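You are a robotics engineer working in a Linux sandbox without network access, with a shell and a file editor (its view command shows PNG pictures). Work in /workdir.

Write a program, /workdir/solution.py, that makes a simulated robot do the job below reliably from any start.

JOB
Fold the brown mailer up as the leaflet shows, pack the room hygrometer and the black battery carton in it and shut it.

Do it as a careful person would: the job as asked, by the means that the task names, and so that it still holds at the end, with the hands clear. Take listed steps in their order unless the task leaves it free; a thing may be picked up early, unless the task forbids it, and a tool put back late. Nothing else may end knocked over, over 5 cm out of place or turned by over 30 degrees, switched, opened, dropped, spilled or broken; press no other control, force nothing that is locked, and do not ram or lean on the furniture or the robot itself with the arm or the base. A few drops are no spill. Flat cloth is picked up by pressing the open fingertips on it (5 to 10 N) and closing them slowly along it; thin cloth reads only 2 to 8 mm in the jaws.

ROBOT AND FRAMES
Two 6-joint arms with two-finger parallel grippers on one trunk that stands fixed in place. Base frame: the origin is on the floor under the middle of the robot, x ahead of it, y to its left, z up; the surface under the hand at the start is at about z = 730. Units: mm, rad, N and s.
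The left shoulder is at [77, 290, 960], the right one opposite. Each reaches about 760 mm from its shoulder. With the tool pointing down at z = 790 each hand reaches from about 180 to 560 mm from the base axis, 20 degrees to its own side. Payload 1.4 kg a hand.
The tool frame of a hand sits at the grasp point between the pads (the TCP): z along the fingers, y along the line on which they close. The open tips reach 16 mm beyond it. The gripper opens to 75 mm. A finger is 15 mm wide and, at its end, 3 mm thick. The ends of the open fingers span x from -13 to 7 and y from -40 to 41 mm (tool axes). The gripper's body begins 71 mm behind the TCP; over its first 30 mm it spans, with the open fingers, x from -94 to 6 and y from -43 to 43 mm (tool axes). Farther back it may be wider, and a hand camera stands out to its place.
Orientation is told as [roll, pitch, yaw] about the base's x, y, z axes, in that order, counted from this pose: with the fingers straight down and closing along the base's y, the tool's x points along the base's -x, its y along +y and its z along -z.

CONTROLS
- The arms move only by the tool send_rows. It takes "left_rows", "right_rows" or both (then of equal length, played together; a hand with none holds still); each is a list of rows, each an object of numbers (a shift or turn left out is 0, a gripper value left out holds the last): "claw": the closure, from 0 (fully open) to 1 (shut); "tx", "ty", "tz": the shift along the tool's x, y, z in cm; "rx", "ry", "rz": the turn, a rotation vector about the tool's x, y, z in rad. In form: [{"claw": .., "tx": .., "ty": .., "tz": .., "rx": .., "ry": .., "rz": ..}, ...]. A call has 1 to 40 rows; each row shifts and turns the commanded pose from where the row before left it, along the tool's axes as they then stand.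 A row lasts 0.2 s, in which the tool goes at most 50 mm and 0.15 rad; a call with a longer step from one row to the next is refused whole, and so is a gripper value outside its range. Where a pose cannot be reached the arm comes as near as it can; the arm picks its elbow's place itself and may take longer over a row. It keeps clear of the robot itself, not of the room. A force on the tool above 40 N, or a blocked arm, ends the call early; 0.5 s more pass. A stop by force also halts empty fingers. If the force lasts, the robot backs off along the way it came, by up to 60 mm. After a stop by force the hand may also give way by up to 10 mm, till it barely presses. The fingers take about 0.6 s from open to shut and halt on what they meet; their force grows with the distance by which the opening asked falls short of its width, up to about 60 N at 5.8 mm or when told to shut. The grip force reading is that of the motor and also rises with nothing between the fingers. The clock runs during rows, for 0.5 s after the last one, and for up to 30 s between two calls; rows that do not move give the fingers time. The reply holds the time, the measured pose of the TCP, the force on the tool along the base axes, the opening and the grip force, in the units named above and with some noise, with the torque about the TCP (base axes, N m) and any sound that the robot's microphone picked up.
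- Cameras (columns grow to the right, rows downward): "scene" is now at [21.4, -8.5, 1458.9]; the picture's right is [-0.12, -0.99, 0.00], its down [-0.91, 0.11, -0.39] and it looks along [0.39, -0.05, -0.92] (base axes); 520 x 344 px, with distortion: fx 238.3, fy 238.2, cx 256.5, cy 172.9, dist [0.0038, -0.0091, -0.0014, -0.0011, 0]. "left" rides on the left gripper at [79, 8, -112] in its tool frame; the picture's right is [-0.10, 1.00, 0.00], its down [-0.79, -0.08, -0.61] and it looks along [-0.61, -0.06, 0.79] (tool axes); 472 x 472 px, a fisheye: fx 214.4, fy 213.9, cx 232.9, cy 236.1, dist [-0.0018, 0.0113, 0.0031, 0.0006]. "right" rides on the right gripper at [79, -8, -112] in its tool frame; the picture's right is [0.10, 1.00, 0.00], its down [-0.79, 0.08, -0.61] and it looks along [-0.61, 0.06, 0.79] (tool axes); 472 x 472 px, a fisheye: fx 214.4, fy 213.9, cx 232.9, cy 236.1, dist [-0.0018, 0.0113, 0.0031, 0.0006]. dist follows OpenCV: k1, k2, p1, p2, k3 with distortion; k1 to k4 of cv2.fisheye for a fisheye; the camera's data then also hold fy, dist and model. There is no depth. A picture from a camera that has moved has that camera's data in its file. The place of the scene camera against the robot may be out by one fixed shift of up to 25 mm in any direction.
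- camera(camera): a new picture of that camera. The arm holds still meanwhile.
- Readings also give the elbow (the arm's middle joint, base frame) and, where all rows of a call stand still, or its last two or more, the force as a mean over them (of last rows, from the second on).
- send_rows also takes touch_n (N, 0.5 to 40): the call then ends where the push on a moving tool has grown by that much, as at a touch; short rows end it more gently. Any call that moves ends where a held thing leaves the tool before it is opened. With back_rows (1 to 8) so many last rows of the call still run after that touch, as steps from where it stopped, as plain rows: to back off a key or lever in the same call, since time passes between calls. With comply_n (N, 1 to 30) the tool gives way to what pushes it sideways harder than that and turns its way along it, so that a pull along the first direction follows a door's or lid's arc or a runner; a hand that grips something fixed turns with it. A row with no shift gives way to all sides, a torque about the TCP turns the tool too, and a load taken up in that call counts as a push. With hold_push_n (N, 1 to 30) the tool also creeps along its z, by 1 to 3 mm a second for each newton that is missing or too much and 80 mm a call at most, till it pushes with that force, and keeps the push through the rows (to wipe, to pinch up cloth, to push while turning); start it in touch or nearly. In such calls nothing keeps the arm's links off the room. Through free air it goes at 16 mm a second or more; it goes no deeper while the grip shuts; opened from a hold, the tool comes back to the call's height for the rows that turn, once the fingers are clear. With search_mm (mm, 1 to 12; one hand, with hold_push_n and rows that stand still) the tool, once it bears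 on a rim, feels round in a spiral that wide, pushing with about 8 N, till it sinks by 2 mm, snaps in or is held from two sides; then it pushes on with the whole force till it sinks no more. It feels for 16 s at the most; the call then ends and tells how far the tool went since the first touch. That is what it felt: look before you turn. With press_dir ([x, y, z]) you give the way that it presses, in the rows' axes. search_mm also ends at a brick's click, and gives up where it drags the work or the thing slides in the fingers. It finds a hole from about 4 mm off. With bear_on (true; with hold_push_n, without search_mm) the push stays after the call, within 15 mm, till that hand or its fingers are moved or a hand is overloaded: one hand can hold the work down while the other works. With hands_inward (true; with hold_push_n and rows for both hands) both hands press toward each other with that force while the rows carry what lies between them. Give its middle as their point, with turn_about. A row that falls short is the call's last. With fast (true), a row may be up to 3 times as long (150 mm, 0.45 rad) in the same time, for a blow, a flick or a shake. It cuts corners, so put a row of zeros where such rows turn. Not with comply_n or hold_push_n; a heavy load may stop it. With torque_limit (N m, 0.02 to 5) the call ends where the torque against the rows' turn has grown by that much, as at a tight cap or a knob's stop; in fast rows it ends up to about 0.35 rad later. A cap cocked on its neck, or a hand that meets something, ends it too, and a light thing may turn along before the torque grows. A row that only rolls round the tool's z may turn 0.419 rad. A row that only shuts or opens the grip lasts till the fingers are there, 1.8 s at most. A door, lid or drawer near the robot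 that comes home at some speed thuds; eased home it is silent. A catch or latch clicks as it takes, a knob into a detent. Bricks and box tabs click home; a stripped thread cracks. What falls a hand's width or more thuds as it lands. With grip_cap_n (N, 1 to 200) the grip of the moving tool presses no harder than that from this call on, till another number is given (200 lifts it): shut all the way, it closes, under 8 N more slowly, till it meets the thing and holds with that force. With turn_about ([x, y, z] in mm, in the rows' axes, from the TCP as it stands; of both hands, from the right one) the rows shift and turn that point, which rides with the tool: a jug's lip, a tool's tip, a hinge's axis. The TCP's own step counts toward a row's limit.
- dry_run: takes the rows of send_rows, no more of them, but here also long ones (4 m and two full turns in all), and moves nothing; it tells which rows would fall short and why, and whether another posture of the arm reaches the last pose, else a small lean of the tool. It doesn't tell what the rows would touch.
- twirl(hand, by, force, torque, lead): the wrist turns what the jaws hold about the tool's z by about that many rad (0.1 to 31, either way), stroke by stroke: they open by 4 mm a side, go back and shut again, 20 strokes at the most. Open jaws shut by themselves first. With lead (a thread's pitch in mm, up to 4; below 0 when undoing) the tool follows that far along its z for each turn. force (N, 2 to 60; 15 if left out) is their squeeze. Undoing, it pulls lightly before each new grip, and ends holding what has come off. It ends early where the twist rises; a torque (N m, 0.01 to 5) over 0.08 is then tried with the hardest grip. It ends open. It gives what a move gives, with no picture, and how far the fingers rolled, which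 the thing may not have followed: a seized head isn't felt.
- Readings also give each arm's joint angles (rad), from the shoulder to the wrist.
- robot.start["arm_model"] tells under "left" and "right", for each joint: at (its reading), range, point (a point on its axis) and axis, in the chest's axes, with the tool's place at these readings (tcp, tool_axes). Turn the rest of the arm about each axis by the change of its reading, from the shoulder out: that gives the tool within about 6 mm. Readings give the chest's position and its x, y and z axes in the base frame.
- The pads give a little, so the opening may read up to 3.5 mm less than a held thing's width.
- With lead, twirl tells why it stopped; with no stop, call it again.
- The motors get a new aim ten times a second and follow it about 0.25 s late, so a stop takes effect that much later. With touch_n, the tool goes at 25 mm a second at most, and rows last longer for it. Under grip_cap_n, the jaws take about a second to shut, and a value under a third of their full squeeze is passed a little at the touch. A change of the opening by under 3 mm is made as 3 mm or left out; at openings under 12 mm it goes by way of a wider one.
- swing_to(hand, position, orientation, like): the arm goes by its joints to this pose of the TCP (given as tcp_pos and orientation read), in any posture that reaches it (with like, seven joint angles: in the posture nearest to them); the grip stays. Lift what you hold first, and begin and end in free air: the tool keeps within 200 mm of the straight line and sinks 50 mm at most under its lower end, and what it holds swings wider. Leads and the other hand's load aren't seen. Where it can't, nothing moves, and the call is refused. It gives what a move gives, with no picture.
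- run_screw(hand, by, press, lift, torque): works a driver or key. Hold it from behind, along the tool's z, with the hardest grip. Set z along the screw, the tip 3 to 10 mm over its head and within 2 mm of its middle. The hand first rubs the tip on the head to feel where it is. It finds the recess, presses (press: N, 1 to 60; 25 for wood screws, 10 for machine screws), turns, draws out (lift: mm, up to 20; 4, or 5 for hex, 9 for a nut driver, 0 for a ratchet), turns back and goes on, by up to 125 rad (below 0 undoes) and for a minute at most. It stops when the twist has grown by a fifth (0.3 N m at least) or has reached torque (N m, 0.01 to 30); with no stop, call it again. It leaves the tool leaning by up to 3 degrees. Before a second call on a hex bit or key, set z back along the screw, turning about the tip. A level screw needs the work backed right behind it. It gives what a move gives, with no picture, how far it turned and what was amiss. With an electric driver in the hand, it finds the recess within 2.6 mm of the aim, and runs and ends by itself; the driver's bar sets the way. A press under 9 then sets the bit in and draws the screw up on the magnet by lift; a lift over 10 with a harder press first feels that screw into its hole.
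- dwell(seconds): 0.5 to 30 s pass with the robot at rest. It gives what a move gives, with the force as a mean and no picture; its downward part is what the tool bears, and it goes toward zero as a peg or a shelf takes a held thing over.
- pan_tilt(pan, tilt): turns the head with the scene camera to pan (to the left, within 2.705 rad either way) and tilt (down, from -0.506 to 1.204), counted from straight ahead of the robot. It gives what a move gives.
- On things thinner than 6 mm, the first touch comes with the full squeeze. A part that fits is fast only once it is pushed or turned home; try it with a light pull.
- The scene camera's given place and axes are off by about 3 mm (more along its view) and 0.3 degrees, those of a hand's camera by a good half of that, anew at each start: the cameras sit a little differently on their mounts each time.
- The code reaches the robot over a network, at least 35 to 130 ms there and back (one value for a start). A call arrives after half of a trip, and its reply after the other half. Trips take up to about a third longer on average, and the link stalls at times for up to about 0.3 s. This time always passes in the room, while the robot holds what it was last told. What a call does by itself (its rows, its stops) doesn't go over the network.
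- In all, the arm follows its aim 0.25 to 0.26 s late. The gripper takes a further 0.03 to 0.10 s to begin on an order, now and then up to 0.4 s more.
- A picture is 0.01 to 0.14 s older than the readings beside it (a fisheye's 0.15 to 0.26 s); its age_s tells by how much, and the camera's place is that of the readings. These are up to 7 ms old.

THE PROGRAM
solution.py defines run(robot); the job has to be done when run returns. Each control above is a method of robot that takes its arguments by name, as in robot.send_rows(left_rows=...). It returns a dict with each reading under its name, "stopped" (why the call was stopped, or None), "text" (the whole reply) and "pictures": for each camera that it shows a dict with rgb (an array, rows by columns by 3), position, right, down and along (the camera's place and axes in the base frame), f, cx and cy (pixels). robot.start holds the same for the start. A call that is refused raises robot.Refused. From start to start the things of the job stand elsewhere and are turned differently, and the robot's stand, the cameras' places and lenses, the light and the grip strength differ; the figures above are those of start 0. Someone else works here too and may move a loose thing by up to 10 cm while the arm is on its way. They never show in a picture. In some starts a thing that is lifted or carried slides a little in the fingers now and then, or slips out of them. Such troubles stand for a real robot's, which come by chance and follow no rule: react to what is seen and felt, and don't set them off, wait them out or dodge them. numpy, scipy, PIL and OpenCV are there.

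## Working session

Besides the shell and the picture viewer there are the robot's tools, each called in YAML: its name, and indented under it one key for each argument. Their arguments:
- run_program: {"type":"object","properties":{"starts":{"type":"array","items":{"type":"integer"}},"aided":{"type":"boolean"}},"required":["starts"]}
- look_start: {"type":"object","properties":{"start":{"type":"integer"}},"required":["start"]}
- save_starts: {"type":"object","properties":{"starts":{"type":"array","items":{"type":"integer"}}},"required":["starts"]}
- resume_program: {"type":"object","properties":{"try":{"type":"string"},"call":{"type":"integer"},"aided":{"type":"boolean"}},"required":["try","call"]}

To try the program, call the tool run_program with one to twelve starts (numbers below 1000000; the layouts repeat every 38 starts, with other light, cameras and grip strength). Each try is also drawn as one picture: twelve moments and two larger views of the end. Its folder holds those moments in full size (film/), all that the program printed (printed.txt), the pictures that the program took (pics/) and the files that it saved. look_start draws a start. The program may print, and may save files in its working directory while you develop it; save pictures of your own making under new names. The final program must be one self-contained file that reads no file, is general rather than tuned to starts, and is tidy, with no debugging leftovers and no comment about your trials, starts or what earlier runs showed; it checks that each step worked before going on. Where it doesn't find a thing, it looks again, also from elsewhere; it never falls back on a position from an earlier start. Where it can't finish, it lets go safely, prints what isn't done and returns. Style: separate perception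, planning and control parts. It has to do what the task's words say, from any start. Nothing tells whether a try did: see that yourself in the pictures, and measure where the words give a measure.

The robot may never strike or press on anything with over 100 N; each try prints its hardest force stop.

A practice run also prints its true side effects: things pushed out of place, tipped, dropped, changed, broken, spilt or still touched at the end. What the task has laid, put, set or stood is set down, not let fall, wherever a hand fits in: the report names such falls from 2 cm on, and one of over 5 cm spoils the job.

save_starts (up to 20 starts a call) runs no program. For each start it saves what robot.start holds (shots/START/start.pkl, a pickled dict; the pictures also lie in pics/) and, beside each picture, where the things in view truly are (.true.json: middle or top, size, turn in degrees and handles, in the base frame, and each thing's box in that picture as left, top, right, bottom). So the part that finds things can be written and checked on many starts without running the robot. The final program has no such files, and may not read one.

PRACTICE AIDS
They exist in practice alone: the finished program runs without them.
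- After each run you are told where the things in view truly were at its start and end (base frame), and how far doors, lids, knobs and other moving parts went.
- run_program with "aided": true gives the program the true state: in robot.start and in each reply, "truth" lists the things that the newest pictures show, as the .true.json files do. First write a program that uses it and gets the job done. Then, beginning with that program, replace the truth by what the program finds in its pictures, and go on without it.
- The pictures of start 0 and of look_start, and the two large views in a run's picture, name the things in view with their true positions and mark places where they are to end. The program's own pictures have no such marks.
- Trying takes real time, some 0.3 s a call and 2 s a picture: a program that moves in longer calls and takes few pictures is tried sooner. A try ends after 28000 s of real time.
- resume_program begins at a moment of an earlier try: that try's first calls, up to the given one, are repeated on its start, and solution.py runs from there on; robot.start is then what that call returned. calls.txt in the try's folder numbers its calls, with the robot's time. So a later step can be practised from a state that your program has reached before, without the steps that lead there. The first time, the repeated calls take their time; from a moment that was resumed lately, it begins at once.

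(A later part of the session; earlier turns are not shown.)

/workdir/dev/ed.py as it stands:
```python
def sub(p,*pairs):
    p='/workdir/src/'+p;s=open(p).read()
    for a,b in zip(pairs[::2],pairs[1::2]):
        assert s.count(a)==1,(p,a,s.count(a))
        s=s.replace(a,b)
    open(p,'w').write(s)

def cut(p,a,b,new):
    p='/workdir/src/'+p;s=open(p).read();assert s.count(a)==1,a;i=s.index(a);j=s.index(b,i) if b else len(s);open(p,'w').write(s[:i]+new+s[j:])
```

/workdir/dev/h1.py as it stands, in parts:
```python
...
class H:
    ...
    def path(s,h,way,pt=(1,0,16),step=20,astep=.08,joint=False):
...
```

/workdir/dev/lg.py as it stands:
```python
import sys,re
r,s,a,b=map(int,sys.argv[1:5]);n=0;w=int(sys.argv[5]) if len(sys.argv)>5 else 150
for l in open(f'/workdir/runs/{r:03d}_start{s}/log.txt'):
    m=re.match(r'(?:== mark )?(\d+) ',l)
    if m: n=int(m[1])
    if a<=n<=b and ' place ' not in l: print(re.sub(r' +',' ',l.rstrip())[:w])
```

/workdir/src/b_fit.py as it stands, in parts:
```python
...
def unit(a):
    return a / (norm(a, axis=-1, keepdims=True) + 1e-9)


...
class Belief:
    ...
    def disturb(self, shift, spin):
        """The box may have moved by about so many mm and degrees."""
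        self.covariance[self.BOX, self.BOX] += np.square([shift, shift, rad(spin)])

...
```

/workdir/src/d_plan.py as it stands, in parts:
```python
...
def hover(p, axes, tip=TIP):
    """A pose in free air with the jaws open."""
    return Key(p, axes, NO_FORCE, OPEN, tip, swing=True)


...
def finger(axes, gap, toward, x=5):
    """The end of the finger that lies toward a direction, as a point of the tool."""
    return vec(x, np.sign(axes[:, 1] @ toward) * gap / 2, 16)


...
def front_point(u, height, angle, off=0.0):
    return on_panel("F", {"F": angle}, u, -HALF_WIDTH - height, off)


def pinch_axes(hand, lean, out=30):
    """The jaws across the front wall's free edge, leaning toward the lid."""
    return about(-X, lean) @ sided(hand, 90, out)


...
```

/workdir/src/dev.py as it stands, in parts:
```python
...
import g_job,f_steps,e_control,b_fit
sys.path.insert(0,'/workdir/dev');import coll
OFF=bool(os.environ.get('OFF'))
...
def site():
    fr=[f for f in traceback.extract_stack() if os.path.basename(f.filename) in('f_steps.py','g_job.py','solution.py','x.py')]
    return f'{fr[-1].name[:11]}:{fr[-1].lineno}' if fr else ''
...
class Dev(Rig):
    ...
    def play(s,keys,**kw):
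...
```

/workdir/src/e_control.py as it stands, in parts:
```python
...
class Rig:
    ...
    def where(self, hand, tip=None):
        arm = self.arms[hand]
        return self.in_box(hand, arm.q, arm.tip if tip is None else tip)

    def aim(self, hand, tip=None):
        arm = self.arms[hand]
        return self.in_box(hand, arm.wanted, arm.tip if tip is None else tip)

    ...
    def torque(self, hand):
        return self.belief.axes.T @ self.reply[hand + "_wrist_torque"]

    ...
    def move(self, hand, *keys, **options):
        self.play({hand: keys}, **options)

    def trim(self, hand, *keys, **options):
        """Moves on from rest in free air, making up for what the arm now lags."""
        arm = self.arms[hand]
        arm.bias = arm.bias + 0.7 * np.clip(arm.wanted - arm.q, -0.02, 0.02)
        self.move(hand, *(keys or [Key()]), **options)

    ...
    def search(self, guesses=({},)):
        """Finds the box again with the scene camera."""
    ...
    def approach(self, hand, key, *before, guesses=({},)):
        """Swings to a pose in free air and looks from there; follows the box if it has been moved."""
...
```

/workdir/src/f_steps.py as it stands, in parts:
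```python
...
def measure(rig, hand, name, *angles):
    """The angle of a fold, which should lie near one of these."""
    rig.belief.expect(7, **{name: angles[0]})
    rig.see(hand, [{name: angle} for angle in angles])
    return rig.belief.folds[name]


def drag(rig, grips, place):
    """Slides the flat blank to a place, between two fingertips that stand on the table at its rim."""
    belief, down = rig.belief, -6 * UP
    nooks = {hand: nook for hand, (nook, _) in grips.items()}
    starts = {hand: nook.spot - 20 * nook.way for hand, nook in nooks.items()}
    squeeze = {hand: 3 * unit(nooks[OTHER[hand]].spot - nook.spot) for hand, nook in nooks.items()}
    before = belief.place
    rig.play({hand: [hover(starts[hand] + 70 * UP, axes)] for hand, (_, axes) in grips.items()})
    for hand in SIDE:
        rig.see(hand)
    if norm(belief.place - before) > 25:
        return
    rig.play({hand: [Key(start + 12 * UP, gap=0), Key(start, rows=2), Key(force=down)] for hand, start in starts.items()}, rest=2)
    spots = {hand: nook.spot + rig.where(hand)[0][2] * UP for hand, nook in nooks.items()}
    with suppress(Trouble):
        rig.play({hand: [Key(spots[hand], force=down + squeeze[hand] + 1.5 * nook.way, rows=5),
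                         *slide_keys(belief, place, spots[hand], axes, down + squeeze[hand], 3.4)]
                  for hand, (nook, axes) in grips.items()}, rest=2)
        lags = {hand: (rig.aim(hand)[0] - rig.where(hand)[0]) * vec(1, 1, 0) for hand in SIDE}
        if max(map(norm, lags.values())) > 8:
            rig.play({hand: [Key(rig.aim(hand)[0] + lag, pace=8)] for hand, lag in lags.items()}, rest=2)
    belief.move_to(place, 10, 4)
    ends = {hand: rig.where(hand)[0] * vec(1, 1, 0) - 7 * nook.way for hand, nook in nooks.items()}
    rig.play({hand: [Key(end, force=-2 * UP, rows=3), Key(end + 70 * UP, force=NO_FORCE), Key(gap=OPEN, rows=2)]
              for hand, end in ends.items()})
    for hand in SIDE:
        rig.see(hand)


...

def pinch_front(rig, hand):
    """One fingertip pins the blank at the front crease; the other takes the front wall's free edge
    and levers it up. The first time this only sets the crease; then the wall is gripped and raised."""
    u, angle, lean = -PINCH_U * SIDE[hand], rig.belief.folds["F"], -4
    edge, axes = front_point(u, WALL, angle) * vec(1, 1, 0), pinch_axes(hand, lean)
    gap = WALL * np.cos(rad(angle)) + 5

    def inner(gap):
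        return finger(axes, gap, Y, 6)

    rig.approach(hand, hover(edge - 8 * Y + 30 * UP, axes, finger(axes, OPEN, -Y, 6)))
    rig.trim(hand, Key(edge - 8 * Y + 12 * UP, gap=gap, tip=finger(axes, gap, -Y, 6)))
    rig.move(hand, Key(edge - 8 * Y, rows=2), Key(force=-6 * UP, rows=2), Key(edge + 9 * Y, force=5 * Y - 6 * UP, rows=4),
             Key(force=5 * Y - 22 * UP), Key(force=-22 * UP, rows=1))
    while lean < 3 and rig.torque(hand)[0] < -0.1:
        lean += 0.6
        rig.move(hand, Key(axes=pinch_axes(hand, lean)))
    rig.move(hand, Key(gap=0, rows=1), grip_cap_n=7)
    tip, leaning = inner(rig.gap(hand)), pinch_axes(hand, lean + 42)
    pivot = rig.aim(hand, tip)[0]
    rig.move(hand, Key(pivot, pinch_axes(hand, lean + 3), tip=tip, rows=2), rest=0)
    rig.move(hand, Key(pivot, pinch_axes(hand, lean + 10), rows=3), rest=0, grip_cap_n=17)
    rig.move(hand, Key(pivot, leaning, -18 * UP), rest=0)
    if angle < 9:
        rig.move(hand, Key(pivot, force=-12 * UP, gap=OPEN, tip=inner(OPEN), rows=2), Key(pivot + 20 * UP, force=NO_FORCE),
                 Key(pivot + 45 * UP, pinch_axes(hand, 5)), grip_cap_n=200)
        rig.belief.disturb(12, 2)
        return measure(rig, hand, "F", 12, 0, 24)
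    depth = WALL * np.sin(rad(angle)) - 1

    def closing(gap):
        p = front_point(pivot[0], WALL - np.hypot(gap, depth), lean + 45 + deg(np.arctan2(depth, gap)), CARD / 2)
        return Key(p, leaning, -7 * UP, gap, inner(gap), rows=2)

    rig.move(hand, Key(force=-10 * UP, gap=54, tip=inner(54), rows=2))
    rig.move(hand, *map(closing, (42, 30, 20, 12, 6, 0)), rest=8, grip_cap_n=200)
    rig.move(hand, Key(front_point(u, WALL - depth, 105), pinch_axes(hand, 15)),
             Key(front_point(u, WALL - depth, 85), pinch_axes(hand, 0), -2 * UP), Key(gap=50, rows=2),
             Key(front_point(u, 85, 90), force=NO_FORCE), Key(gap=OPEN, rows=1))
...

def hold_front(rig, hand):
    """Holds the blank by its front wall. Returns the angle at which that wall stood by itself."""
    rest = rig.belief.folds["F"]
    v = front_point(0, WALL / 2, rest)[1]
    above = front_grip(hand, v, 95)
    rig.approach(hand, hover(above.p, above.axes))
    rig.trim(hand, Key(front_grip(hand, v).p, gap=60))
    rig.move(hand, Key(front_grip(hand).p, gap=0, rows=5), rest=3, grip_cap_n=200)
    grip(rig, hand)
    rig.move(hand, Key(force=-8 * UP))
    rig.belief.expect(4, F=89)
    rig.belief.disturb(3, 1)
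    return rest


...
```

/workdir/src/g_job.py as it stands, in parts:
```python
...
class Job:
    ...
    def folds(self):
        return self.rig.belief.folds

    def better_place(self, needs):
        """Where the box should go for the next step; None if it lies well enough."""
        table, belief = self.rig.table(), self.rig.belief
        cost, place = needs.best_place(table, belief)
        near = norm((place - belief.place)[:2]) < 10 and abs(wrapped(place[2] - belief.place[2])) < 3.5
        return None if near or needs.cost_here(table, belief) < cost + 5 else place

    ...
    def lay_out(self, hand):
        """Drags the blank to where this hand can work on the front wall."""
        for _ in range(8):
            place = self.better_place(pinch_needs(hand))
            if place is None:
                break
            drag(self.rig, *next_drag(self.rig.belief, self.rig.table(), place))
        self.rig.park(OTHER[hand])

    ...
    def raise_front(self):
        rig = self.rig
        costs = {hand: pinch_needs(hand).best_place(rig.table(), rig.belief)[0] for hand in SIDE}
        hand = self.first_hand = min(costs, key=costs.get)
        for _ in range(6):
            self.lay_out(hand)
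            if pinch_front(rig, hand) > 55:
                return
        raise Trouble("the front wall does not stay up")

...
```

```bash
cd /workdir; cat > dev/pinch.py <<'EOF'
import sys,re,glob
for d in sorted(sum((glob.glob(f'/workdir/runs/{a}') for a in sys.argv[1:]),[])):
    print('##',d.split('/')[-1]);cur=None;n=0
    for l in open(d+'/log.txt'):
        if l.startswith('== mark'):
            if cur: print(cur[:230])
            cur=None
            if 'pinch_front' in l:
                n+=1;w=l.split();cur=f'{w[2]} {w[4]}';k=0;seen=0
                if n>6: break
        elif cur:
            m=re.match(r'\d+ pinch_front:(\d+) (\w) (\S+) e(\S+)( r\S+)? F(\S+) g(\S+) box(\S+)(.*)',l)
            if m:
                F=re.search(r' F=(\S+)',m[9]);F=' F='+F[1] if F else ''
                if m[1]=='140': cur+=f' {m[2]} e{m[4]}{m[5] or ""} b{m[8]}{F}'
                elif m[1]=='144': k+=1
                elif m[1]=='145': cur+=f' k{k} g{m[7]}{F}'
                elif m[1] in('148','149','150'): cur+=f' |e{m[4]} g{m[7]}{F}'
                elif F: cur+=' >'+F
            elif 'LOOK' in l and 'F~' in l and not seen: cur+=' '+re.search(r'F~\S+',l)[0];seen=1
EOF
python3 dev/pinch.py '114_*' '106_*'
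```

```text
## 106_start12
13 325,-96,-65 |e1,-2,-1 g75 |e0,-1,0 g68 |e2,2,-2 g68 F~0(0)/0.5
39 332,-84,-66 |e1,-2,-1 g75 |e-1,-2,0 g68 |e3,14,-2 g68 > F=2 > F=0 F~-0(0)/0.4
71 334,-4,-71 |e3,-2,-1 g75 |e1,-3,-1 g68 |e2,-13,-2 g68 > F=2 > F=10 > F=2 F~2(2)/0.3
83 337,-1,-71 |e1,-3,-1 g75 |e1,-2,-1 g68 |e2,-15,-2 g68/2 > F=5 > F=12 > F=44 > F=16 F~16(16)/0.3
95 342,1,-70 |e1,-4,-1 g75 |e1,-1,0 g66 |e3,-13,-2 g66 > F=18 > F=26 > F=59 > F=131 > F=71 F~70(71)/0.8
## 106_start16
40 367,12,-92 |e-2,-4,-2 g75 |e-1,2,-1 g68 |e-7,-11,-5 g68 > F=3 > F=10 F~10(10)/0.4
53 372,12,-92 |e-3,-2,-1 g75 |e-1,-3,-2 g67 |e-6,-13,-4 g67 > F=8 > F=10 > F=18 > F=49 > F=128 > F=69 F~68(69)/0.8
## 106_start27
12 396,-19,-116 |e4,-1,-3 g75 |e0,1,0 g68 |e12,-11,-6 g68/2 > F=5 > F=11 > F=3 F~3(4)/0.4
25 402,-24,-116 |e4,-1,-2 g75 |e3,1,-1 g68 |e12,-16,-6 g68/3 > F=7 > F=14 > F=46 > F=19 F~18(19)/0.5
37 405,-26,-115 |e4,-2,-2 g75 |e2,2,-1 g65 |e12,-14,-6 g65/3 > F=22 > F=30 > F=63 > F=130 > F=70 F~70(70)/0.8
## 106_start29
31 321,35,-117 |e-1,-3,0 g75 |e-1,-3,0 g68 |e-2,-9,-1 g68 > F=3 > F=11 F~11(10)/0.3
54 324,40,-115 |e-2,-5,-1 g75 |e0,-1,0 g67 |e-4,20,-1 g67 > F=13 > F=20 > F=53 > F=134 > F=72 F~71(72)/0.7
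## 114_start0
4 333,-28,-112 l e-4,17,1 r5,2,-1 b-1,18,2,y-1 k12 g51/6 |e8,18,4 g30/3 |e8,26,3 g13 |e9,17,-6 g0/46 F~0(0)/0.5
98 344,0,-105 l e-4,-11,-1 b-1,6,2,y-1 k1 g66/6 |e-6,-13,-6 g63/8 F=2 |e-4,-10,-4 g63/16 F=10 |e-2,-3,-9 g43 F=6 F~6(6)/0.4
119 329,-37,-104 l e-6,-11,-2 b-2,7,2,y-1 k2 g60/5 |e-7,-10,-6 g59/6 F=8 |e-6,-8,-4 g59/19 F=15 |e-4,-5,-2 g59/14 F=47 > F=19 F~19(19)/0.4
132 334,-39,-104 l e-7,-13,-2 b-3,2,2,y0 k2 g62/4 |e-8,-15,-7 g59/15 F=23 |e-7,-13,-5 g59/13 F=30 |e-6,-12,-3 g55/13 F=63 > F=33 F~33(33)/0.5
156 334,-19,-96 > F=26 F~34(26) > F=13 l e1,-2,1 b3,4,2,y3 F=0 k0 g54/5 |e6,-1,5 g53 F=2 |e1,13,-1 g13/3 F=5 |e5,17,-11 g0/35 F=11
244 324,-20,-91 l e-1,5,-5 r3,0,-1 b7,23,2,y-2 F=7 k0 g61/6 F=3 |e-1,6,-2 g57/21 F=1 |e0,6,-2 g57/20 F=6 |e4,10,2 g57/18 F=36 > F=11 F~12(11)/0.4
## 114_start1
22 329,41,-75 r e6,-10,-3 b0,9,2,y-0 k2 g62/6 |e6,-11,-6 g62/5 F=3 |e5,-8,-4 g61/13 F=10 |e2,3,-12 g26 F=3 F~2(3)/0.3
35 333,43,-75 r e7,-13,-4 b0,9,2,y1 k1 g59/8 |e8,-13,-8 g59/8 F=5 |e6,-10,-4 g59/14 F=12 |e5,-6,-1 g59/14 F=44 > F=16 F~15(16)/0.3
47 338,45,-75 r e6,-14,-3 b1,4,2,y-0 k1 g62/10 |e7,-15,-7 g62/10 F=19 |e5,-13,-5 g60/12 F=27 |e5,-11,-2 g56/15 F=60 > F=31 F~28(31)/0.4
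70 336,65,-77 > F=25 F~30(25) > F=14 r e3,2,-3 b0,11,14,y-1,t10 F=10 k10 g54/5 |e1,15,-1 g26/3 |e0,23,-3 g4 F=10 |e0,20,-14 g0/35
93 334,66,-80 r e8,-14,-4 b2,4,2,y0 k2 g63/9 |e9,-14,-8 g63/7 F=14 |e7,-13,-5 g60/15 F=23 |e8,-11,-4 g58/15 F=55 > F=23 F~23(23)/0.4
108 348,72,-80 r e6,-10,-4 b2,5,2,y0 F=20 k2 g61/9 F=23 |e7,-11,-8 g60/8 F=26 |e6,-11,-6 g56/10 F=35 |e6,-10,-4 g52/13 F=69 > F=64 > F=130 > F=71 F~70(71)/0.8
## 114_start15
30 345,127,-102 l e-3,-7,-1 b-4,5,2,y-1 k5 g67/6 |e-1,-9,-2 g66/6 F=4 |e-1,-8,-2 g66/14 F=12 |e-1,-1,-6 g46 F=8 F~9(8)/0.3
46 354,124,-103 l e-1,-13,-1 b-2,2,2,y-1 k2 g65/7 |e0,-15,-4 g65/6 F=11 |e-1,-13,-4 g64/14 F=19 |e-1,-12,-4 g58/16 F=50 > F=21 F~21(21)/0.4
59 359,123,-104 l e-1,-14,-1 b-3,1,2,y-1 k2 g57/7 |e1,-17,-3 g57/7 F=25 |e1,-16,-3 g57/14 F=32 |e1,-12,-1 g54/15 F=65 > F=31 F~32(30)/0.4
74 359,122,-104 l e-1,-11,0 b-2,3,1,y-1 k2 g56/5 F=35 |e0,-6,-2 g45/4 F=51 |e0,1,-3 g31/3 F=71 |e0,12,-15 g3/12 F=123 > F=74 > F=127 > F=70 F~70(70)/0.8
## 114_start21
39 323,-87,-62 r e11,26,-3 r6,-2,2 b-2,32,2,y6 k12 g52/5 |e8,20,2 g51/2 |e8,30,1 g29 |e6,40,-10 g0/38 F~-2(-0)/0.5
134 323,-79,-56 r e13,29,-2 r6,-3,2 b3,35,2,y6 k12 g51/6 |e10,21,2 g50 |e10,32,1 g21 |e10,42,-9 g0 F~-1(0)/0.4
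166 318,-80,-57 r e12,29,-3 r6,-3,2 b4,36,2,y6 k12 g50/4 |e10,22,2 g50/4 |e10,29,1 g36 |e9,42,-9 g0/25 F~-1(0)/0.4
260 320,-97,-57 r e12,32,-3 r7,-3,1 b6,39,2,y7 k12 g47/6 |e10,24,2 g47/6 |e9,30,1 g32 |e9,44,-9 g0 F~-0(0)/0.5
310 316,-97,-59 r e13,29,-2 r6,-3,1 b4,36,2,y7 k12 g50/5 |e11,22,2 g48/3 |e10,30,2 g32 |e10,43,-9 g0/39 F~-2(-0)/0.4
351 316,-96,-58 r e13,29,-3 r6,-3,1 b5,36,2,y6 k12 g51/9 |e10,22,2 g50/4 |e10,29,1 g33 |e9,42,-10 g0/34 F~-1(-0)/0.5
## 114_start29
30 328,36,-116 l e-4,22,-2 r5,2,-2 b5,37,2,y-6 k12 g50/6 |e-1,16,2 g47 |e-1,29,0 g17 |e0,36,-11 g0/12 F~0(1)/0.5
125 334,38,-119 l e0,-13,-2 b-3,7,2,y-1 k1 g66/7 |e0,-14,-5 g66/6 F=3 |e0,-12,-4 g66/15 F=11 |e0,-7,-10 g47 F=8 F~8(8)/0.3
146 322,30,-116 l e-4,-5,-2 b-2,11,2,y-1 k4 g66/10 |e-2,-7,-3 g66/9 F=11 |e-2,-7,-3 g62/11 F=19 |e-2,-5,-3 g58/13 F=51 > F=21 F~21(21)/0.5
170 323,46,-116 > F=18 l e-2,-13,-1 b-3,4,2,y0 k2 g58/7 F=20 |e-1,-16,-3 g58/7 F=24 |e-1,-15,-3 g57/14 F=31 |e0,-11,-1 g55/15 F=64 > F=126 > F=68 F~67(68)/0.7
## 114_start31
22 321,62,-116 l e-9,27,-3 r6,2,-1 b-1,32,2,y-5 k12 g50/6 |e-6,20,1 g49 |e-6,28,1 g30 |e-5,39,-11 g0/21 F~-0(0)/0.5
99 329,38,-118 l e-6,22,-2 r5,1,-2 b-1,30,2,y-4 k12 g34/6 |e-3,16,0 g17/3 |e-4,24,-1 g0/17 |e-2,22,-9 g0/17 F~-1(0)/0.5
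158 325,39,-116 l e-6,28,-1 r6,1,-2 b-1,31,2,y-5 k12 g22/4 |e-5,16,1 g12/3 |e-5,20,0 g0/41 |e-4,19,-6 g0/41 F~-0(0)/0.6
199 326,41,-117 l e-6,24,-3 r5,2,-2 b0,34,2,y-5 k12 g54/5 |e-4,19,0 g47/6 |e-3,27,0 g33 |e-1,37,-13 g0/33 F~-1(-0)/0.5
258 329,39,-113 l e-4,3,-3 b-2,16,2,y-2 k7 g66/8 |e-4,3,-1 g66/7 F=3 |e-4,4,-1 g66/14 F=11 |e-2,12,-12 g26 F=8 F~9(8)/0.3
285 319,48,-118 l e-7,24,-2 r5,2,-2 b1,33,2,y-5 k12 g57/8 |e-5,22,2 g57/8 F=11 |e-5,23,3 g56/16 F=18 |e-4,28,5 g56/15 F=50 > F=18 F~18(18)/0.4
```

```bash
cd /workdir; python3 dev/lg.py 114 0 136 146 140 | grep -v drag; python3 dev/lg.py 114 1 52 60 140| grep -v drag; python3 dev/lg.py 114 1 114 122 140;  python3 dev/lg.py 114 15 65 88 140; python3 dev/lg.py 114 29 177 184 140
```

```text
136 pinch_front:140 l -91,-130,-2 e-7,-13,-2 F-3,-2,29 g65/2 box-3,2,2,y0
137 pinch_front:144 l -92,-130,-2 e-8,-13,-2 F-3,-2,30 g65/2 box-3,2,2,y0
138 pinch_front:144 l -92,-129,-3 e-8,-12,-3 F-3,-9,28 g65 box-3,2,2,y0
139 pinch_front:145 l -92,-128,-2 e-8,-11,-2 F-3,-9,28 g62/4 box-3,2,2,y-1
140 pinch_front:148 l -92,-69,-4 e-8,-15,-7 r-3,2,0 F-4,-4,27 g59/15 box-3,3,2,y0 F=23
141 pinch_front:149 l -91,-66,-1 e-7,-13,-5 r-2,2,0 F-2,-5,27 g59/13 box-3,3,2,y0 F=30
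142 pinch_front:150 l -90,-65,0 e-6,-12,-3 F-1,-3,18 g55/13 box-3,3,2,y0 F=63
143 pinch_front:162 l -89,-68,4 e-5,-11,-1 F0,0,5 g54/9 box-3,3,1,y0
144 pinch_front:163 l -87,-30,11 e-3,6,-21 r3,1,-2 F-1,-6,2 g0/44 box0,21,2,y-2 F=33
145 pinch_front:164 l -84,-65,87 e0,2,1 F0,0,-2 g75 box0,21,2,y-2
146 LOOK l q0.59 c1 n138 s51,61,63,49 tip -83,-83,88 box-2,5,2,y-0 F~33(33)/0.5
52 pinch_front:144 r 90,-131,-3 e6,-12,-3 F1,-5,26 g66 box1,4,2,y-0
53 pinch_front:145 r 90,-130,-3 e6,-12,-3 F2,-7,26 g62/10 box1,4,2,y-0
54 pinch_front:148 r 91,-70,-3 e7,-15,-7 F3,-4,26 g62/10 box2,4,2,y-0 F=19
55 pinch_front:149 r 89,-68,-1 e5,-13,-5 F3,-4,27 g60/12 box2,4,2,y-0 F=27
56 pinch_front:150 r 89,-66,2 e5,-11,-2 F2,-4,17 g56/15 box2,5,2,y-0 F=60
57 pinch_front:162 r 88,-68,7 e4,-11,1 F0,-1,6 g55/9 box2,5,1,y-0
58 pinch_front:163 r 87,-26,13 e3,8,-23 r3,0,2 F0,-6,1 g0/35 box-4,21,2,y3 F=31
59 pinch_front:164 r 83,-61,89 e-1,5,3 F0,-1,-1 g75 box-4,21,2,y3
60 LOOK r q0.49 c2 n145 s11,28,33,19 tip 83,-80,90 box1,6,2,y0 F~28(31)/0.4
114 pinch_front:144 r 91,-124,-4 e7,-9,-4 F3,-8,26 g63 box2,5,2,y0
115 pinch_front:145 r 91,-123,-4 e7,-8,-4 F3,-6,26 g61/9 box2,5,2,y0 F=23
116 pinch_front:148 r 91,-65,-5 e7,-11,-8 F5,-3,26 g60/8 box2,5,2,y0 F=26
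117 pinch_front:149 r 90,-65,-3 e6,-11,-6 F3,-3,26 g56/10 box1,5,2,y0 F=35
118 pinch_front:150 r 90,-63,-1 e6,-10,-4 F2,-2,18 g52/13 box1,5,2,y0 F=69
119 pinch_front:162 r 88,-56,3 e4,1,-2 F2,-1,4 g54/3 box-1,14,1,y1 F=64
120 pinch_front:163 r 84,-44,26 e0,-5,-3 F1,-5,7 g3/6 box-3,4,1,y0 F=130
121 pinch_front:164 r 83,-64,86 e-1,2,0 F0,-1,-1 g75 box4,0,2,y1 F=71
122 LOOK r q0.59 c1 n131 s63,60,27,8 tip 78,-61,88 box2,3,2,y0 F~70(71)/0.8
== mark 122 set_front 348,70,-79 t248
65 pinch_front:144 l -85,-129,0 e-1,-13,0 F-2,-7,24 g64 box-3,1,2,y-1
66 pinch_front:145 l -84,-131,0 e0,-15,0 F-2,-6,25 g57/7 box-3,1,2,y-1
67 pinch_front:148 l -83,-72,0 e1,-17,-3 r-3,-1,-1 F-1,-2,26 g57/7 box-3,1,2,y-1 F=25
68 pinch_front:149 l -83,-71,0 e1,-16,-3 r-3,-1,-1 F-3,-1,23 g57/14 box-3,1,2,y-1 F=32
69 pinch_front:150 l -83,-67,2 e1,-12,-1 F0,-2,14 g54/15 box-3,1,2,y-1 F=65
70 pinch_front:162 l -83,-67,4 e1,-10,0 F-1,1,3 g54 box-4,2,2,y-1 F=31
71 pinch_front:163 l -86,-28,10 e-2,10,-20 r4,0,0 F0,-5,1 g0/42 box-3,1,2,y-1
72 pinch_front:164 l -84,-67,87 e0,-1,1 F1,0,-2 g75 box-3,1,2,y-1
73 LOOK l q0.53 c1 n135 s31,42,46,38 tip -85,-66,88 box-4,1,2,y-1 F~32(30)/0.4
74 lay_out:40 r 606,60,240 e0,0,0 F1,2,1 g75 box-4,1,2,y-1
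== mark 74 pinch_front 359,122,-104 t130
75 pinch_front:138 l -83,-133,28 e1,-4,-2 F1,1,1 g75 box-4,1,2,y-1
76 LOOK l q0.54 c3 n88 tip -80,-136,29 box-2,0,2,y-1
77 pinch_front:139 l -84,-130,12 e0,-1,0 F2,0,1 g59 box-2,0,2,y-1
78 pinch_front:140 l -85,-122,0 e-1,-11,0 F-1,1,23 g59 box-2,3,1,y-1
79 pinch_front:144 l -85,-122,0 e-1,-11,0 F-1,1,20 g59 box-2,3,1,y-1
80 pinch_front:144 l -85,-122,0 e-1,-10,0 F0,-3,22 g59 box-2,3,2,y-1
81 pinch_front:145 l -85,-120,0 e-1,-9,0 F0,-5,22 g56/5 box-2,3,2,y-1 F=35
82 pinch_front:148 l -84,-60,0 e0,-6,-2 F-1,-1,21 g45/4 box-2,3,2,y-1 F=51
83 pinch_front:149 l -84,-53,-1 e0,1,-3 F0,-1,19 g31/3 box-2,3,1,y-1 F=71
84 pinch_front:150 l -84,-42,-12 e0,12,-15 r4,-1,0 F1,0,11 g3/12 box-2,3,1,y-1 F=123
85 pinch_front:162 l -84,-63,5 e0,-9,1 F0,-1,5 g53 box-2,3,2,y-1 F=74
86 pinch_front:163 l -86,-47,15 e-2,-2,-8 F0,-5,3 g2/46 box-5,14,2,y0 F=127
87 pinch_front:164 l -84,-65,87 e0,2,1 F0,1,-2 g75 box-6,0,2,y-3 F=70
88 LOOK l q0.60 c1 n124 s63,59,18,16 tip -83,-67,89 box-6,0,2,y-0 F~70(70)/0.8
== mark 88 set_front 361,123,-107 t159
177 pinch_front:145 l -87,-131,-1 e-3,-15,-1 F-3,-6,24 g58/7 box-2,5,2,y0 F=20
178 pinch_front:148 l -85,-71,0 e-1,-16,-3 r-3,0,-1 F-3,-3,26 g58/7 box-2,5,2,y0 F=24
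179 pinch_front:149 l -85,-70,0 e-1,-15,-3 r-3,-1,0 F-2,-2,22 g57/14 box-2,5,2,y0 F=31
180 pinch_front:150 l -84,-66,2 e0,-11,-1 F-2,-3,14 g55/15 box-2,5,2,y0 F=64
181 pinch_front:162 l -84,-68,6 e0,-11,2 F-2,-1,5 g55/6 box-2,5,1,y0
182 pinch_front:163 l -83,-29,43 e1,9,13 F0,1,11 g3/15 box-3,12,2,y-1 F=126
183 pinch_front:164 l -83,-66,89 e1,1,2 F0,0,-1 g75 box-3,1,2,y-3 F=68
184 LOOK l q0.59 c1 n127 s60,57,27,24 tip -81,-66,90 box-5,5,2,y-1 F~67(68)/0.7
== mark 184 set_front 318,45,-118 t323
```

```bash
cd /workdir; cat > /tmp/e1.py <<'EOF'
import sys; sys.path.insert(0,'/workdir/dev')
from ed import sub,cut
cut('f_steps.py','def pinch_front','def hold_front','''def pinch_front(rig, hand):
    """One fingertip pins the blank behind the front crease; the other takes the front wall's free edge
    and levers it up. Each time the wall stays higher, until its edge slides into the jaws."""
    def edge():
        return front_point(-PINCH_U * SIDE[hand], WALL, rig.belief.folds["F"])

    def inner(gap):
        return finger(axes, gap, Y, 6)

    lean, axes = -4, pinch_axes(hand, -4)
    rig.approach(hand, hover(edge() - 6 * Y + 30 * UP, axes, finger(axes, OPEN, -Y, 6)))
    first, spot = rig.belief.folds["F"], edge() * vec(1, 1, 0) - 6 * Y
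    gap = min(OPEN, 6 - HALF_WIDTH - spot[1])
    rig.trim(hand, Key(spot + 12 * UP, gap=gap, tip=finger(axes, gap, -Y, 6)), rest=2)
    rig.trim(hand, Key(spot, rows=2), Key(force=-22 * UP), rest=2)
    while lean < 3 and rig.torque(hand)[0] < -0.1:
        lean += 0.6
        rig.move(hand, Key(axes=pinch_axes(hand, lean)))
    rig.move(hand, Key(gap=0, rows=1), rest=3, grip_cap_n=7)
    pivot = rig.aim(hand, inner(gap))[0]
    for more, force, options in ((3, 22, {}), (10, 22, {"grip_cap_n": 17}), (24, 20, {}), (42, 18, {})):
        rig.move(hand, Key(pivot, pinch_axes(hand, lean + more), -force * UP, tip=inner(rig.gap(hand)), rows=3), rest=0, **options)
    rig.move(hand, Key(pivot, tip=inner(rig.gap(hand)), rows=2))
    shut = rig.gap(hand) < 12
    rig.move(hand, Key(pivot, force=-12 * UP, gap=OPEN, tip=inner(OPEN), rows=4), Key(pivot + 20 * UP, force=NO_FORCE),
             Key(pivot + 70 * UP), Key(axes=pinch_axes(hand, 5)), grip_cap_n=200)
    rig.belief.disturb(12, 2)
    return measure(rig, hand, "F", *((68, 50, 30) if shut and first > 15 else (first + 10, first + 22, first)), 0)


''')
sub('f_steps.py','''        lags = {hand: (rig.aim(hand)[0] - rig.where(hand)[0]) * vec(1, 1, 0) for hand in SIDE}
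        if max(map(norm, lags.values())) > 8:
            rig.play({hand: [Key(rig.aim(hand)[0] + lag, pace=8)] for hand, lag in lags.items()}, rest=2)
''','''        catch_up(rig)
''','def drag(rig','''def catch_up(rig):
    """Makes up for what friction holds two sliding hands back, but does not squeeze what lies between them."""
    goals = np.array([rig.aim(hand)[0] for hand in SIDE])
    line = unit(goals[1] - goals[0])
    for _ in range(3):
        lags = (goals - [rig.where(hand)[0] for hand in SIDE]) * vec(1, 1, 0)
        lags -= np.outer((lags - lags.mean(0)) @ line, line)
        if norm(lags, axis=1).max() > 8:
            rig.play({hand: [Key(rig.aim(hand)[0] + lag * min(1, 20 / (norm(lag) + 1)), pace=8)]
                      for hand, lag in zip(SIDE, lags)}, rest=2)


def drag(rig''')
sub('g_job.py','''        for _ in range(6):
            self.lay_out(hand)''','''        for _ in range(7):
            self.lay_out(hand)''','''        for _ in range(8):
            place = self.better_place(pinch''','''        for _ in range(6):
            place = self.better_place(pinch''')
EOF
python3 /tmp/e1.py; grep -n 'mark\|!!' runs/114_start29/log.txt | sed -n 8,16p | cut -c1-100; grep 'rfe\|lfe' runs/114_start29/log.txt | awk '$1>215 && $1<340' | cut -c1-150 | head -40; cat dev/off.py
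```

```text
227:== mark 197   press_front 328,19,-86 t351
238:== mark 207   press_front 324,19,-87 t368
252:== mark 220 first_ears 324,18,-87 t392
280:== mark 245 second_ears 324,20,-87 t445
309:!! Trouble in folding the ears of the other side: an ear does not stay folded ['second_ears:98',
329:== mark 287 second_ears 327,21,-86 t546
361:== mark 315 first_wall 314,20,-90 t602
380:== mark 331   clamp_ears 346,20,-91 t638
393:== mark 343   roll_wall 344,21,-91 t662
216 press_front:212 l -69,-24,27 e-1,0,0 F-1,-6,15 g75 box-1,7,1,y-0 lfe=-32 rfe=-32  
217 press_front:212 l -69,-21,22 e-1,2,-4 F0,-2,13 g75 box-1,7,1,y-0 F=155 lfe=-57 rfe=-57  
218 press_front:213 l -66,-83,98 e2,2,2 F0,0,-2 g74 box-1,7,2,y-0 F=90 lfe=-30 rfe=-30  
219 LOOK l q0.57 c1 n107 s48,48 tip -65,-81,98 box-1,8,2,y-0  F~89(90)/0.8 rfe~-9(-30)/0.2 lfe~-7(-30)/0.4
223 LOOK l q0.54 c5 n111 tip -77,-72,92 box-2,7,2,y-0  rfe~-8(-30) lfe~-7(-30)
228 LOOK r q0.50 c4 n106 tip 154,-103,108 box2,2,2,y-0  F~88(90) rfe~-9(-30) lfe~-7(-30)
229 fold_front_:241 r 137,-120,36 e-7,-30,13 r-7,4,0 F5,-3,16 g0/41 box2,2,2,y-0 rfe=-49  
230 fold_front_:242 r 62,-51,23 e0,2,-1 F-2,3,0 g0/41 box2,2,2,y-0 rfe=169  
231 fold_front_:243 r 130,-32,20 e1,-3,-4 F-1,2,-2 g0/42 box2,2,2,y-0 rfe=89  
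233 LOOK r q0.53 c1 n110 s36,27,24,30 tip 144,-31,103 box2,3,2,y0  rfe~87(89)/0.6 lfe~-7(-30)
235 LOOK r q0.55 c4 n106 tip 188,90,54 box1,3,2,y0  lfe~-7(-30)
243 LOOK r q0.48 c3 n112 s19,7,6,9 tip 134,89,99 box-1,4,2,y1  rbe~86(86)/0.7 lfe~-7(-30)
245 LOOK l q0.59 c3 n101 s47,49,48 tip -65,-65,101 box-2,9,1,y1  F~91(90)/0.9 lfe~-6(-30)
248 LOOK r q0.49 c5 n110 tip 75,-71,94 box0,8,1,y1  lfe~-6(-30)
249 hold_front:177 r 74,-68,27 e2,-2,-1 F0,1,1 g60 box0,8,1,y1 rfe=86  
253 LOOK l q0.56 c1 n116 tip -147,-93,109 box-1,4,2,y-1  F~89(89) lfe~-6(-30)
254 fold_front_:241 l -135,-107,32 e10,-18,9 r-5,-4,0 F-1,1,1 g0/43 box-1,4,2,y-1 lfe=-67 CLEAR 2,121,31 
255 fold_front_:242 l -63,-55,22 e-1,-2,-2 F1,2,-2 g0/43 box-1,4,2,y-1 lfe=-37  
258 LOOK l q0.63 c2 n114 s62,55,57,65 tip -141,-26,104 box0,5,2,y-1  lfe~-2(-37)/0.4
260 LOOK l q0.57 c1 n116 tip -146,-89,112 box1,4,2,y-1  lfe~-2(-37)
261 fold_front_:241 l -141,-96,27 e5,-10,4 r-2,-2,0 F1,0,1 g0/38 box1,4,2,y-1 lfe=-53 rfe=84  
262 fold_front_:242 l -63,-54,23 e-1,0,-1 F0,3,0 g0/39 box1,4,2,y0 lfe=-37  
265 LOOK l q0.62 c1 n111 s60,54,55,62 tip -145,-29,102 box1,5,2,y0  lfe~-2(-37)/0.4
267 LOOK l q0.57 c1 n116 tip -147,-88,111 box1,5,2,y0  lfe~-3(-37)
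268 fold_front_:241 l -141,-98,27 e5,-12,4 r-3,-2,0 F0,-1,1 g0/43 box1,5,2,y0 lfe=-53  
269 fold_front_:242 l -63,-54,22 e-2,0,-2 F2,2,-1 g0/43 box1,5,2,y0 lfe=-38  
272 LOOK l q0.60 c1 n113 s57,51,52,58 tip -144,-29,106 box1,5,2,y0  lfe~-2(-38)/0.3
281 LOOK s q0.68 c1 n138 at 324,22,-86 box1,7,2,y0  F~85(89)/0.7 rbe~87(86)/0.5 rfe~87(83)/0.6 lbe~0(1)/0.6 lfe~-13(-38)/0.5
283 LOOK l q0.64 c3 n144 s79,46,49,45,58 tip -110,-20,211 box-2,5,2,y0  F~85(89)/0.9 lbe~0(1)/0.6 lfe~-13(-38)
283 LOOK l q0.64 c3 n143 s83,80,78,77,75 tip -110,-20,211 box-2,5,2,y0  F~85(89) lfe~-30(-38)/0.7
286 LOOK r q0.60 c3 n138 s64,60,59,57,57 tip 110,-36,208 box-1,4,2,y0  rfe~82(83)/0.5
299 fold_front_:241 l -118,-125,45 e13,-23,22 r-8,-5,1 F-3,-3,16 g0/41 box-1,8,2,y-0 lfe=-63 CLEAR -4,110,37 
300 fold_front_:242 l -64,-48,24 e-2,5,0 F1,3,0 g0/41 box-1,8,2,y-0 lfe=172 CLEAR 3,21,35 
301 fold_front_:243 l -128,-30,21 e0,-2,-2 F1,2,-1 g0/41 box-1,8,2,y-0 lfe=92  
303 LOOK l q0.63 c2 n110 s63,57,54,61 tip -140,-30,102 box0,7,2,y-0  lfe~91(91)/0.7
338 clamp_ears:321 r 107,-2,1 e2,-4,-2 F1,-1,7 g16 box1,5,1,y0 rfe=86  
339 grip:18 r 104,-2,1 e-1,-4,-2 F2,-1,8 g2/56 box1,5,1,y0 rbe=92 rfe=92  
import os,sys;os.environ['OFF']='1';sys.path.insert(0,'/workdir/src')
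from dev import *
from top import load as shot
class Fake:
    Refused=KeyError
    def __init__(s,n):
        s.start,T=shot(n);s.start['truth']=list(T.values())
        for f in sorted(glob.glob("/workdir/runs/*_start*/pic003s.pkl")):
            if int(f.split('_start')[1].split('/')[0])%38==n: s.start['pictures']['scene']=pickle.load(open(f,'rb'))['pic']
    def pan_tilt(s,**k): return {}
f_steps.grip=g_job.grip=lambda *a,**k:None
Dev.torque=lambda s,h:np.zeros(3)
_pick=f_steps.pick
def pick(rig,*a):
    g=Dev.gap;Dev.gap=lambda s,h:53
    try: return _pick(rig,*a)
    finally: Dev.gap=g;PACKED.add(a[1].name)
g_job.pick=pick
_seat=g_job.seat_wall
for n in map(int,sys.argv[1:]):
    say('#',n);PACKED.clear();t=time.time()
    guard(lambda r:new(r).run())(Fake(n))
```

```bash
cd /workdir; for s in 29 0 31 1 15; do echo "## $s"; awk '/mark.*press_front/{p=1} /mark.*first_ears/{p=0} p' runs/114_start$s/log.txt | grep 'F=\|F~\|mark' | sed -E 's/^([0-9]+) press_front:([0-9]+) . (\S+) (\S+)( r\S+)? (F\S+) g\S+ box\S+/\2 \3 \6/; s/^[0-9]+ LOOK.*box\S+//; s/== mark.*/\n/; s/ +/ /g' | tr '\n' ';' | sed 's/;;/\n/g'; echo; done
```

```text
## 29

205 -71,-32,34 F-1,-5,7 F=136 lfe=-2 rfe=-2 ; F~137(137) rfe~-3(-2) lfe~-6(-2);212 -71,-30,33 F-1,-6,9 F=139 lfe=-5 rfe=-5 ;212 -71,-29,31 F-1,-6,9 F=141 lfe=-9 rfe=-9 ;212 -71,-28,30 F0,-6,12 F=143 lfe=-17 rfe=-17 ;212 -71,-27,28 F-1,-5,12 F=145 lfe=-23 rfe=-23 ;213 -70,-102,97 F-1,-1,-2 F=84 lfe=-8 rfe=-8 ; F~84(84)/0.9 rfe~-10(-8)/0.0 lfe~-8(-8)/0.7
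;205 -68,-28,34 F-1,-6,5 F=140 lfe=-10 rfe=-10 ; F~140(140) rfe~-9(-10) lfe~-6(-10);212 -68,-27,32 F0,-6,7 F=142 lfe=-16 rfe=-16 ;212 -68,-26,30 F0,-5,11 F=145 lfe=-23 rfe=-23 ;212 -69,-25,29 F1,-6,12 F=147 lfe=-28 rfe=-28 ;212 -69,-21,22 F0,-2,13 F=155 lfe=-57 rfe=-57 ;213 -66,-83,98 F0,0,-2 F=90 lfe=-30 rfe=-30 ; F~89(90)/0.8 rfe~-9(-30)/0.2 lfe~-7(-30)/0.4;
## 0

205 -68,-30,34 F-1,-6,7 F=137 lfe=-2 rfe=-2 ; F~137(137) rfe~-3(-2) lfe~-6(-2);212 -69,-28,32 F-2,-7,8 F=139 lfe=-6 rfe=-6 ;212 -69,-27,31 F-1,-6,9 F=141 lfe=-9 rfe=-9 ;212 -69,-26,30 F-1,-6,12 F=143 lfe=-13 ;212 -69,-24,27 F0,-6,16 F=146 lfe=-22 ;213 -67,-101,96 F-1,0,-2 F=86 lfe=-7 rfe=-7 ; F~85(86)/0.9 rfe~-8(-7)/0.6 lfe~-7(-7)/0.7
;205 -70,-30,31 F-1,-6,6 F=141 lfe=-10 rfe=-10 ; F~140(141) rfe~-9(-11) lfe~-6(-11);212 -70,-28,30 F-1,-6,8 F=143 lfe=-14 rfe=-14 ;212 -71,-27,27 F-1,-8,10 F=146 lfe=-21 ;212 -71,-25,25 F-1,-6,16 F=148 lfe=-28 ;213 -68,-82,95 F-1,0,-2 F=87 lfe=-11 rfe=-11 ; F~87(87)/0.9 rfe~-10(-11)/0.0 lfe~-11(-11)/0.7;
## 31

205 -69,-29,35 F-1,-5,7 F=137 lfe=-3 rfe=-3 ; F~137(137) rfe~-2(-3) lfe~-6(-3);212 -69,-28,33 F-1,-7,8 F=140 lfe=-6 rfe=-6 ;212 -69,-26,31 F-1,-5,12 F=143 lfe=-13 rfe=-13 ;212 -69,-24,28 F1,-5,15 F=146 lfe=-22 rfe=-22 ;213 -67,-97,97 F-2,0,-2 F=86 lfe=-7 rfe=-7 ; F~85(86)/0.9 rfe~-9(-7)/0.4 lfe~-8(-7)/0.6
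;205 -69,-28,34 F-1,-6,6 F=140 lfe=-10 rfe=-10 ; F~140(141) rfe~-8(-10) lfe~-6(-10);212 -68,-27,33 F0,-5,7 F=142 lfe=-13 rfe=-13 ;212 -69,-26,31 F0,-6,8 F=144 lfe=-16 rfe=-16 ;212 -69,-25,29 F0,-6,13 F=146 lfe=-22 rfe=-22 ;212 -69,-24,28 F0,-6,14 F=148 lfe=-26 rfe=-26 ;213 -67,-82,97 F-1,0,-2 F=87 lfe=-10 rfe=-10 ; F~86(87)/0.9 rfe~-10(-10)/0.0 lfe~-10(-10)/0.7;
## 1

205 68,-29,34 F2,-6,7 F=137 lfe=-3 rfe=-3 ; F~138(137) rfe~-6(-3) lfe~-2(-3);212 68,-26,33 F-1,-4,8 F=139 lfe=-6 rfe=-6 ;212 68,-25,31 F1,-4,11 F=141 lfe=-9 rfe=-9 ;212 67,-24,30 F1,-4,12 F=143 rfe=-14 ;212 68,-23,28 F1,-5,14 F=145 rfe=-18 ;213 68,-99,96 F0,0,-1 F=84 lfe=-5 rfe=-5 ; F~84(84)/0.9 rfe~-5(-5)/0.8 lfe~-8(-5)/0.5
;205 70,-28,33 F3,-4,7 F=140 lfe=-7 rfe=-7 ; F~140(140) rfe~-6(-8) lfe~-5(-8);212 69,-24,30 F0,-3,9 F=143 rfe=-15 ;212 69,-23,29 F0,-4,13 F=145 rfe=-18 ;212 70,-21,26 F2,-6,18 F=148 rfe=-27 ;213 68,-83,96 F0,0,-1 F=87 rfe=-10 ; F~86(87)/0.9 rfe~-10(-10)/0.7 lfe~-9(-10)/0.3;
## 15

205 -69,-32,35 F1,-6,7 F=138 lfe=-3 rfe=-3 ; F~138(138) rfe~-3(-4) lfe~-6(-4);212 -70,-31,34 F0,-5,9 F=140 lfe=-7 rfe=-7 ;212 -70,-30,32 F0,-6,9 F=142 lfe=-11 rfe=-11 ;212 -70,-29,31 F0,-5,12 F=144 lfe=-15 rfe=-15 ;213 -67,-97,97 F0,1,0 F=85 lfe=-6 rfe=-6 ; F~84(85)/0.9 rfe~-8(-6)/0.3 lfe~-6(-6)/0.7
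;205 -69,-31,34 F0,-6,7 F=140 lfe=-8 rfe=-8 ; F~139(140) rfe~-7(-8) lfe~-6(-8);212 -70,-30,33 F0,-5,7 F=142 lfe=-13 rfe=-13 ;212 -70,-29,30 F-1,-5,12 F=144 lfe=-18 rfe=-18 ;212 -70,-28,29 F-1,-6,12 F=146 lfe=-21 rfe=-21 ;212 -70,-27,26 F0,-5,17 F=149 lfe=-29 rfe=-29 ;213 -69,-83,98 F0,0,-1 F=88 lfe=-11 rfe=-11 ; F~87(88)/0.9 rfe~-10(-11)/0.3 lfe~-11(-11)/0.7;
```

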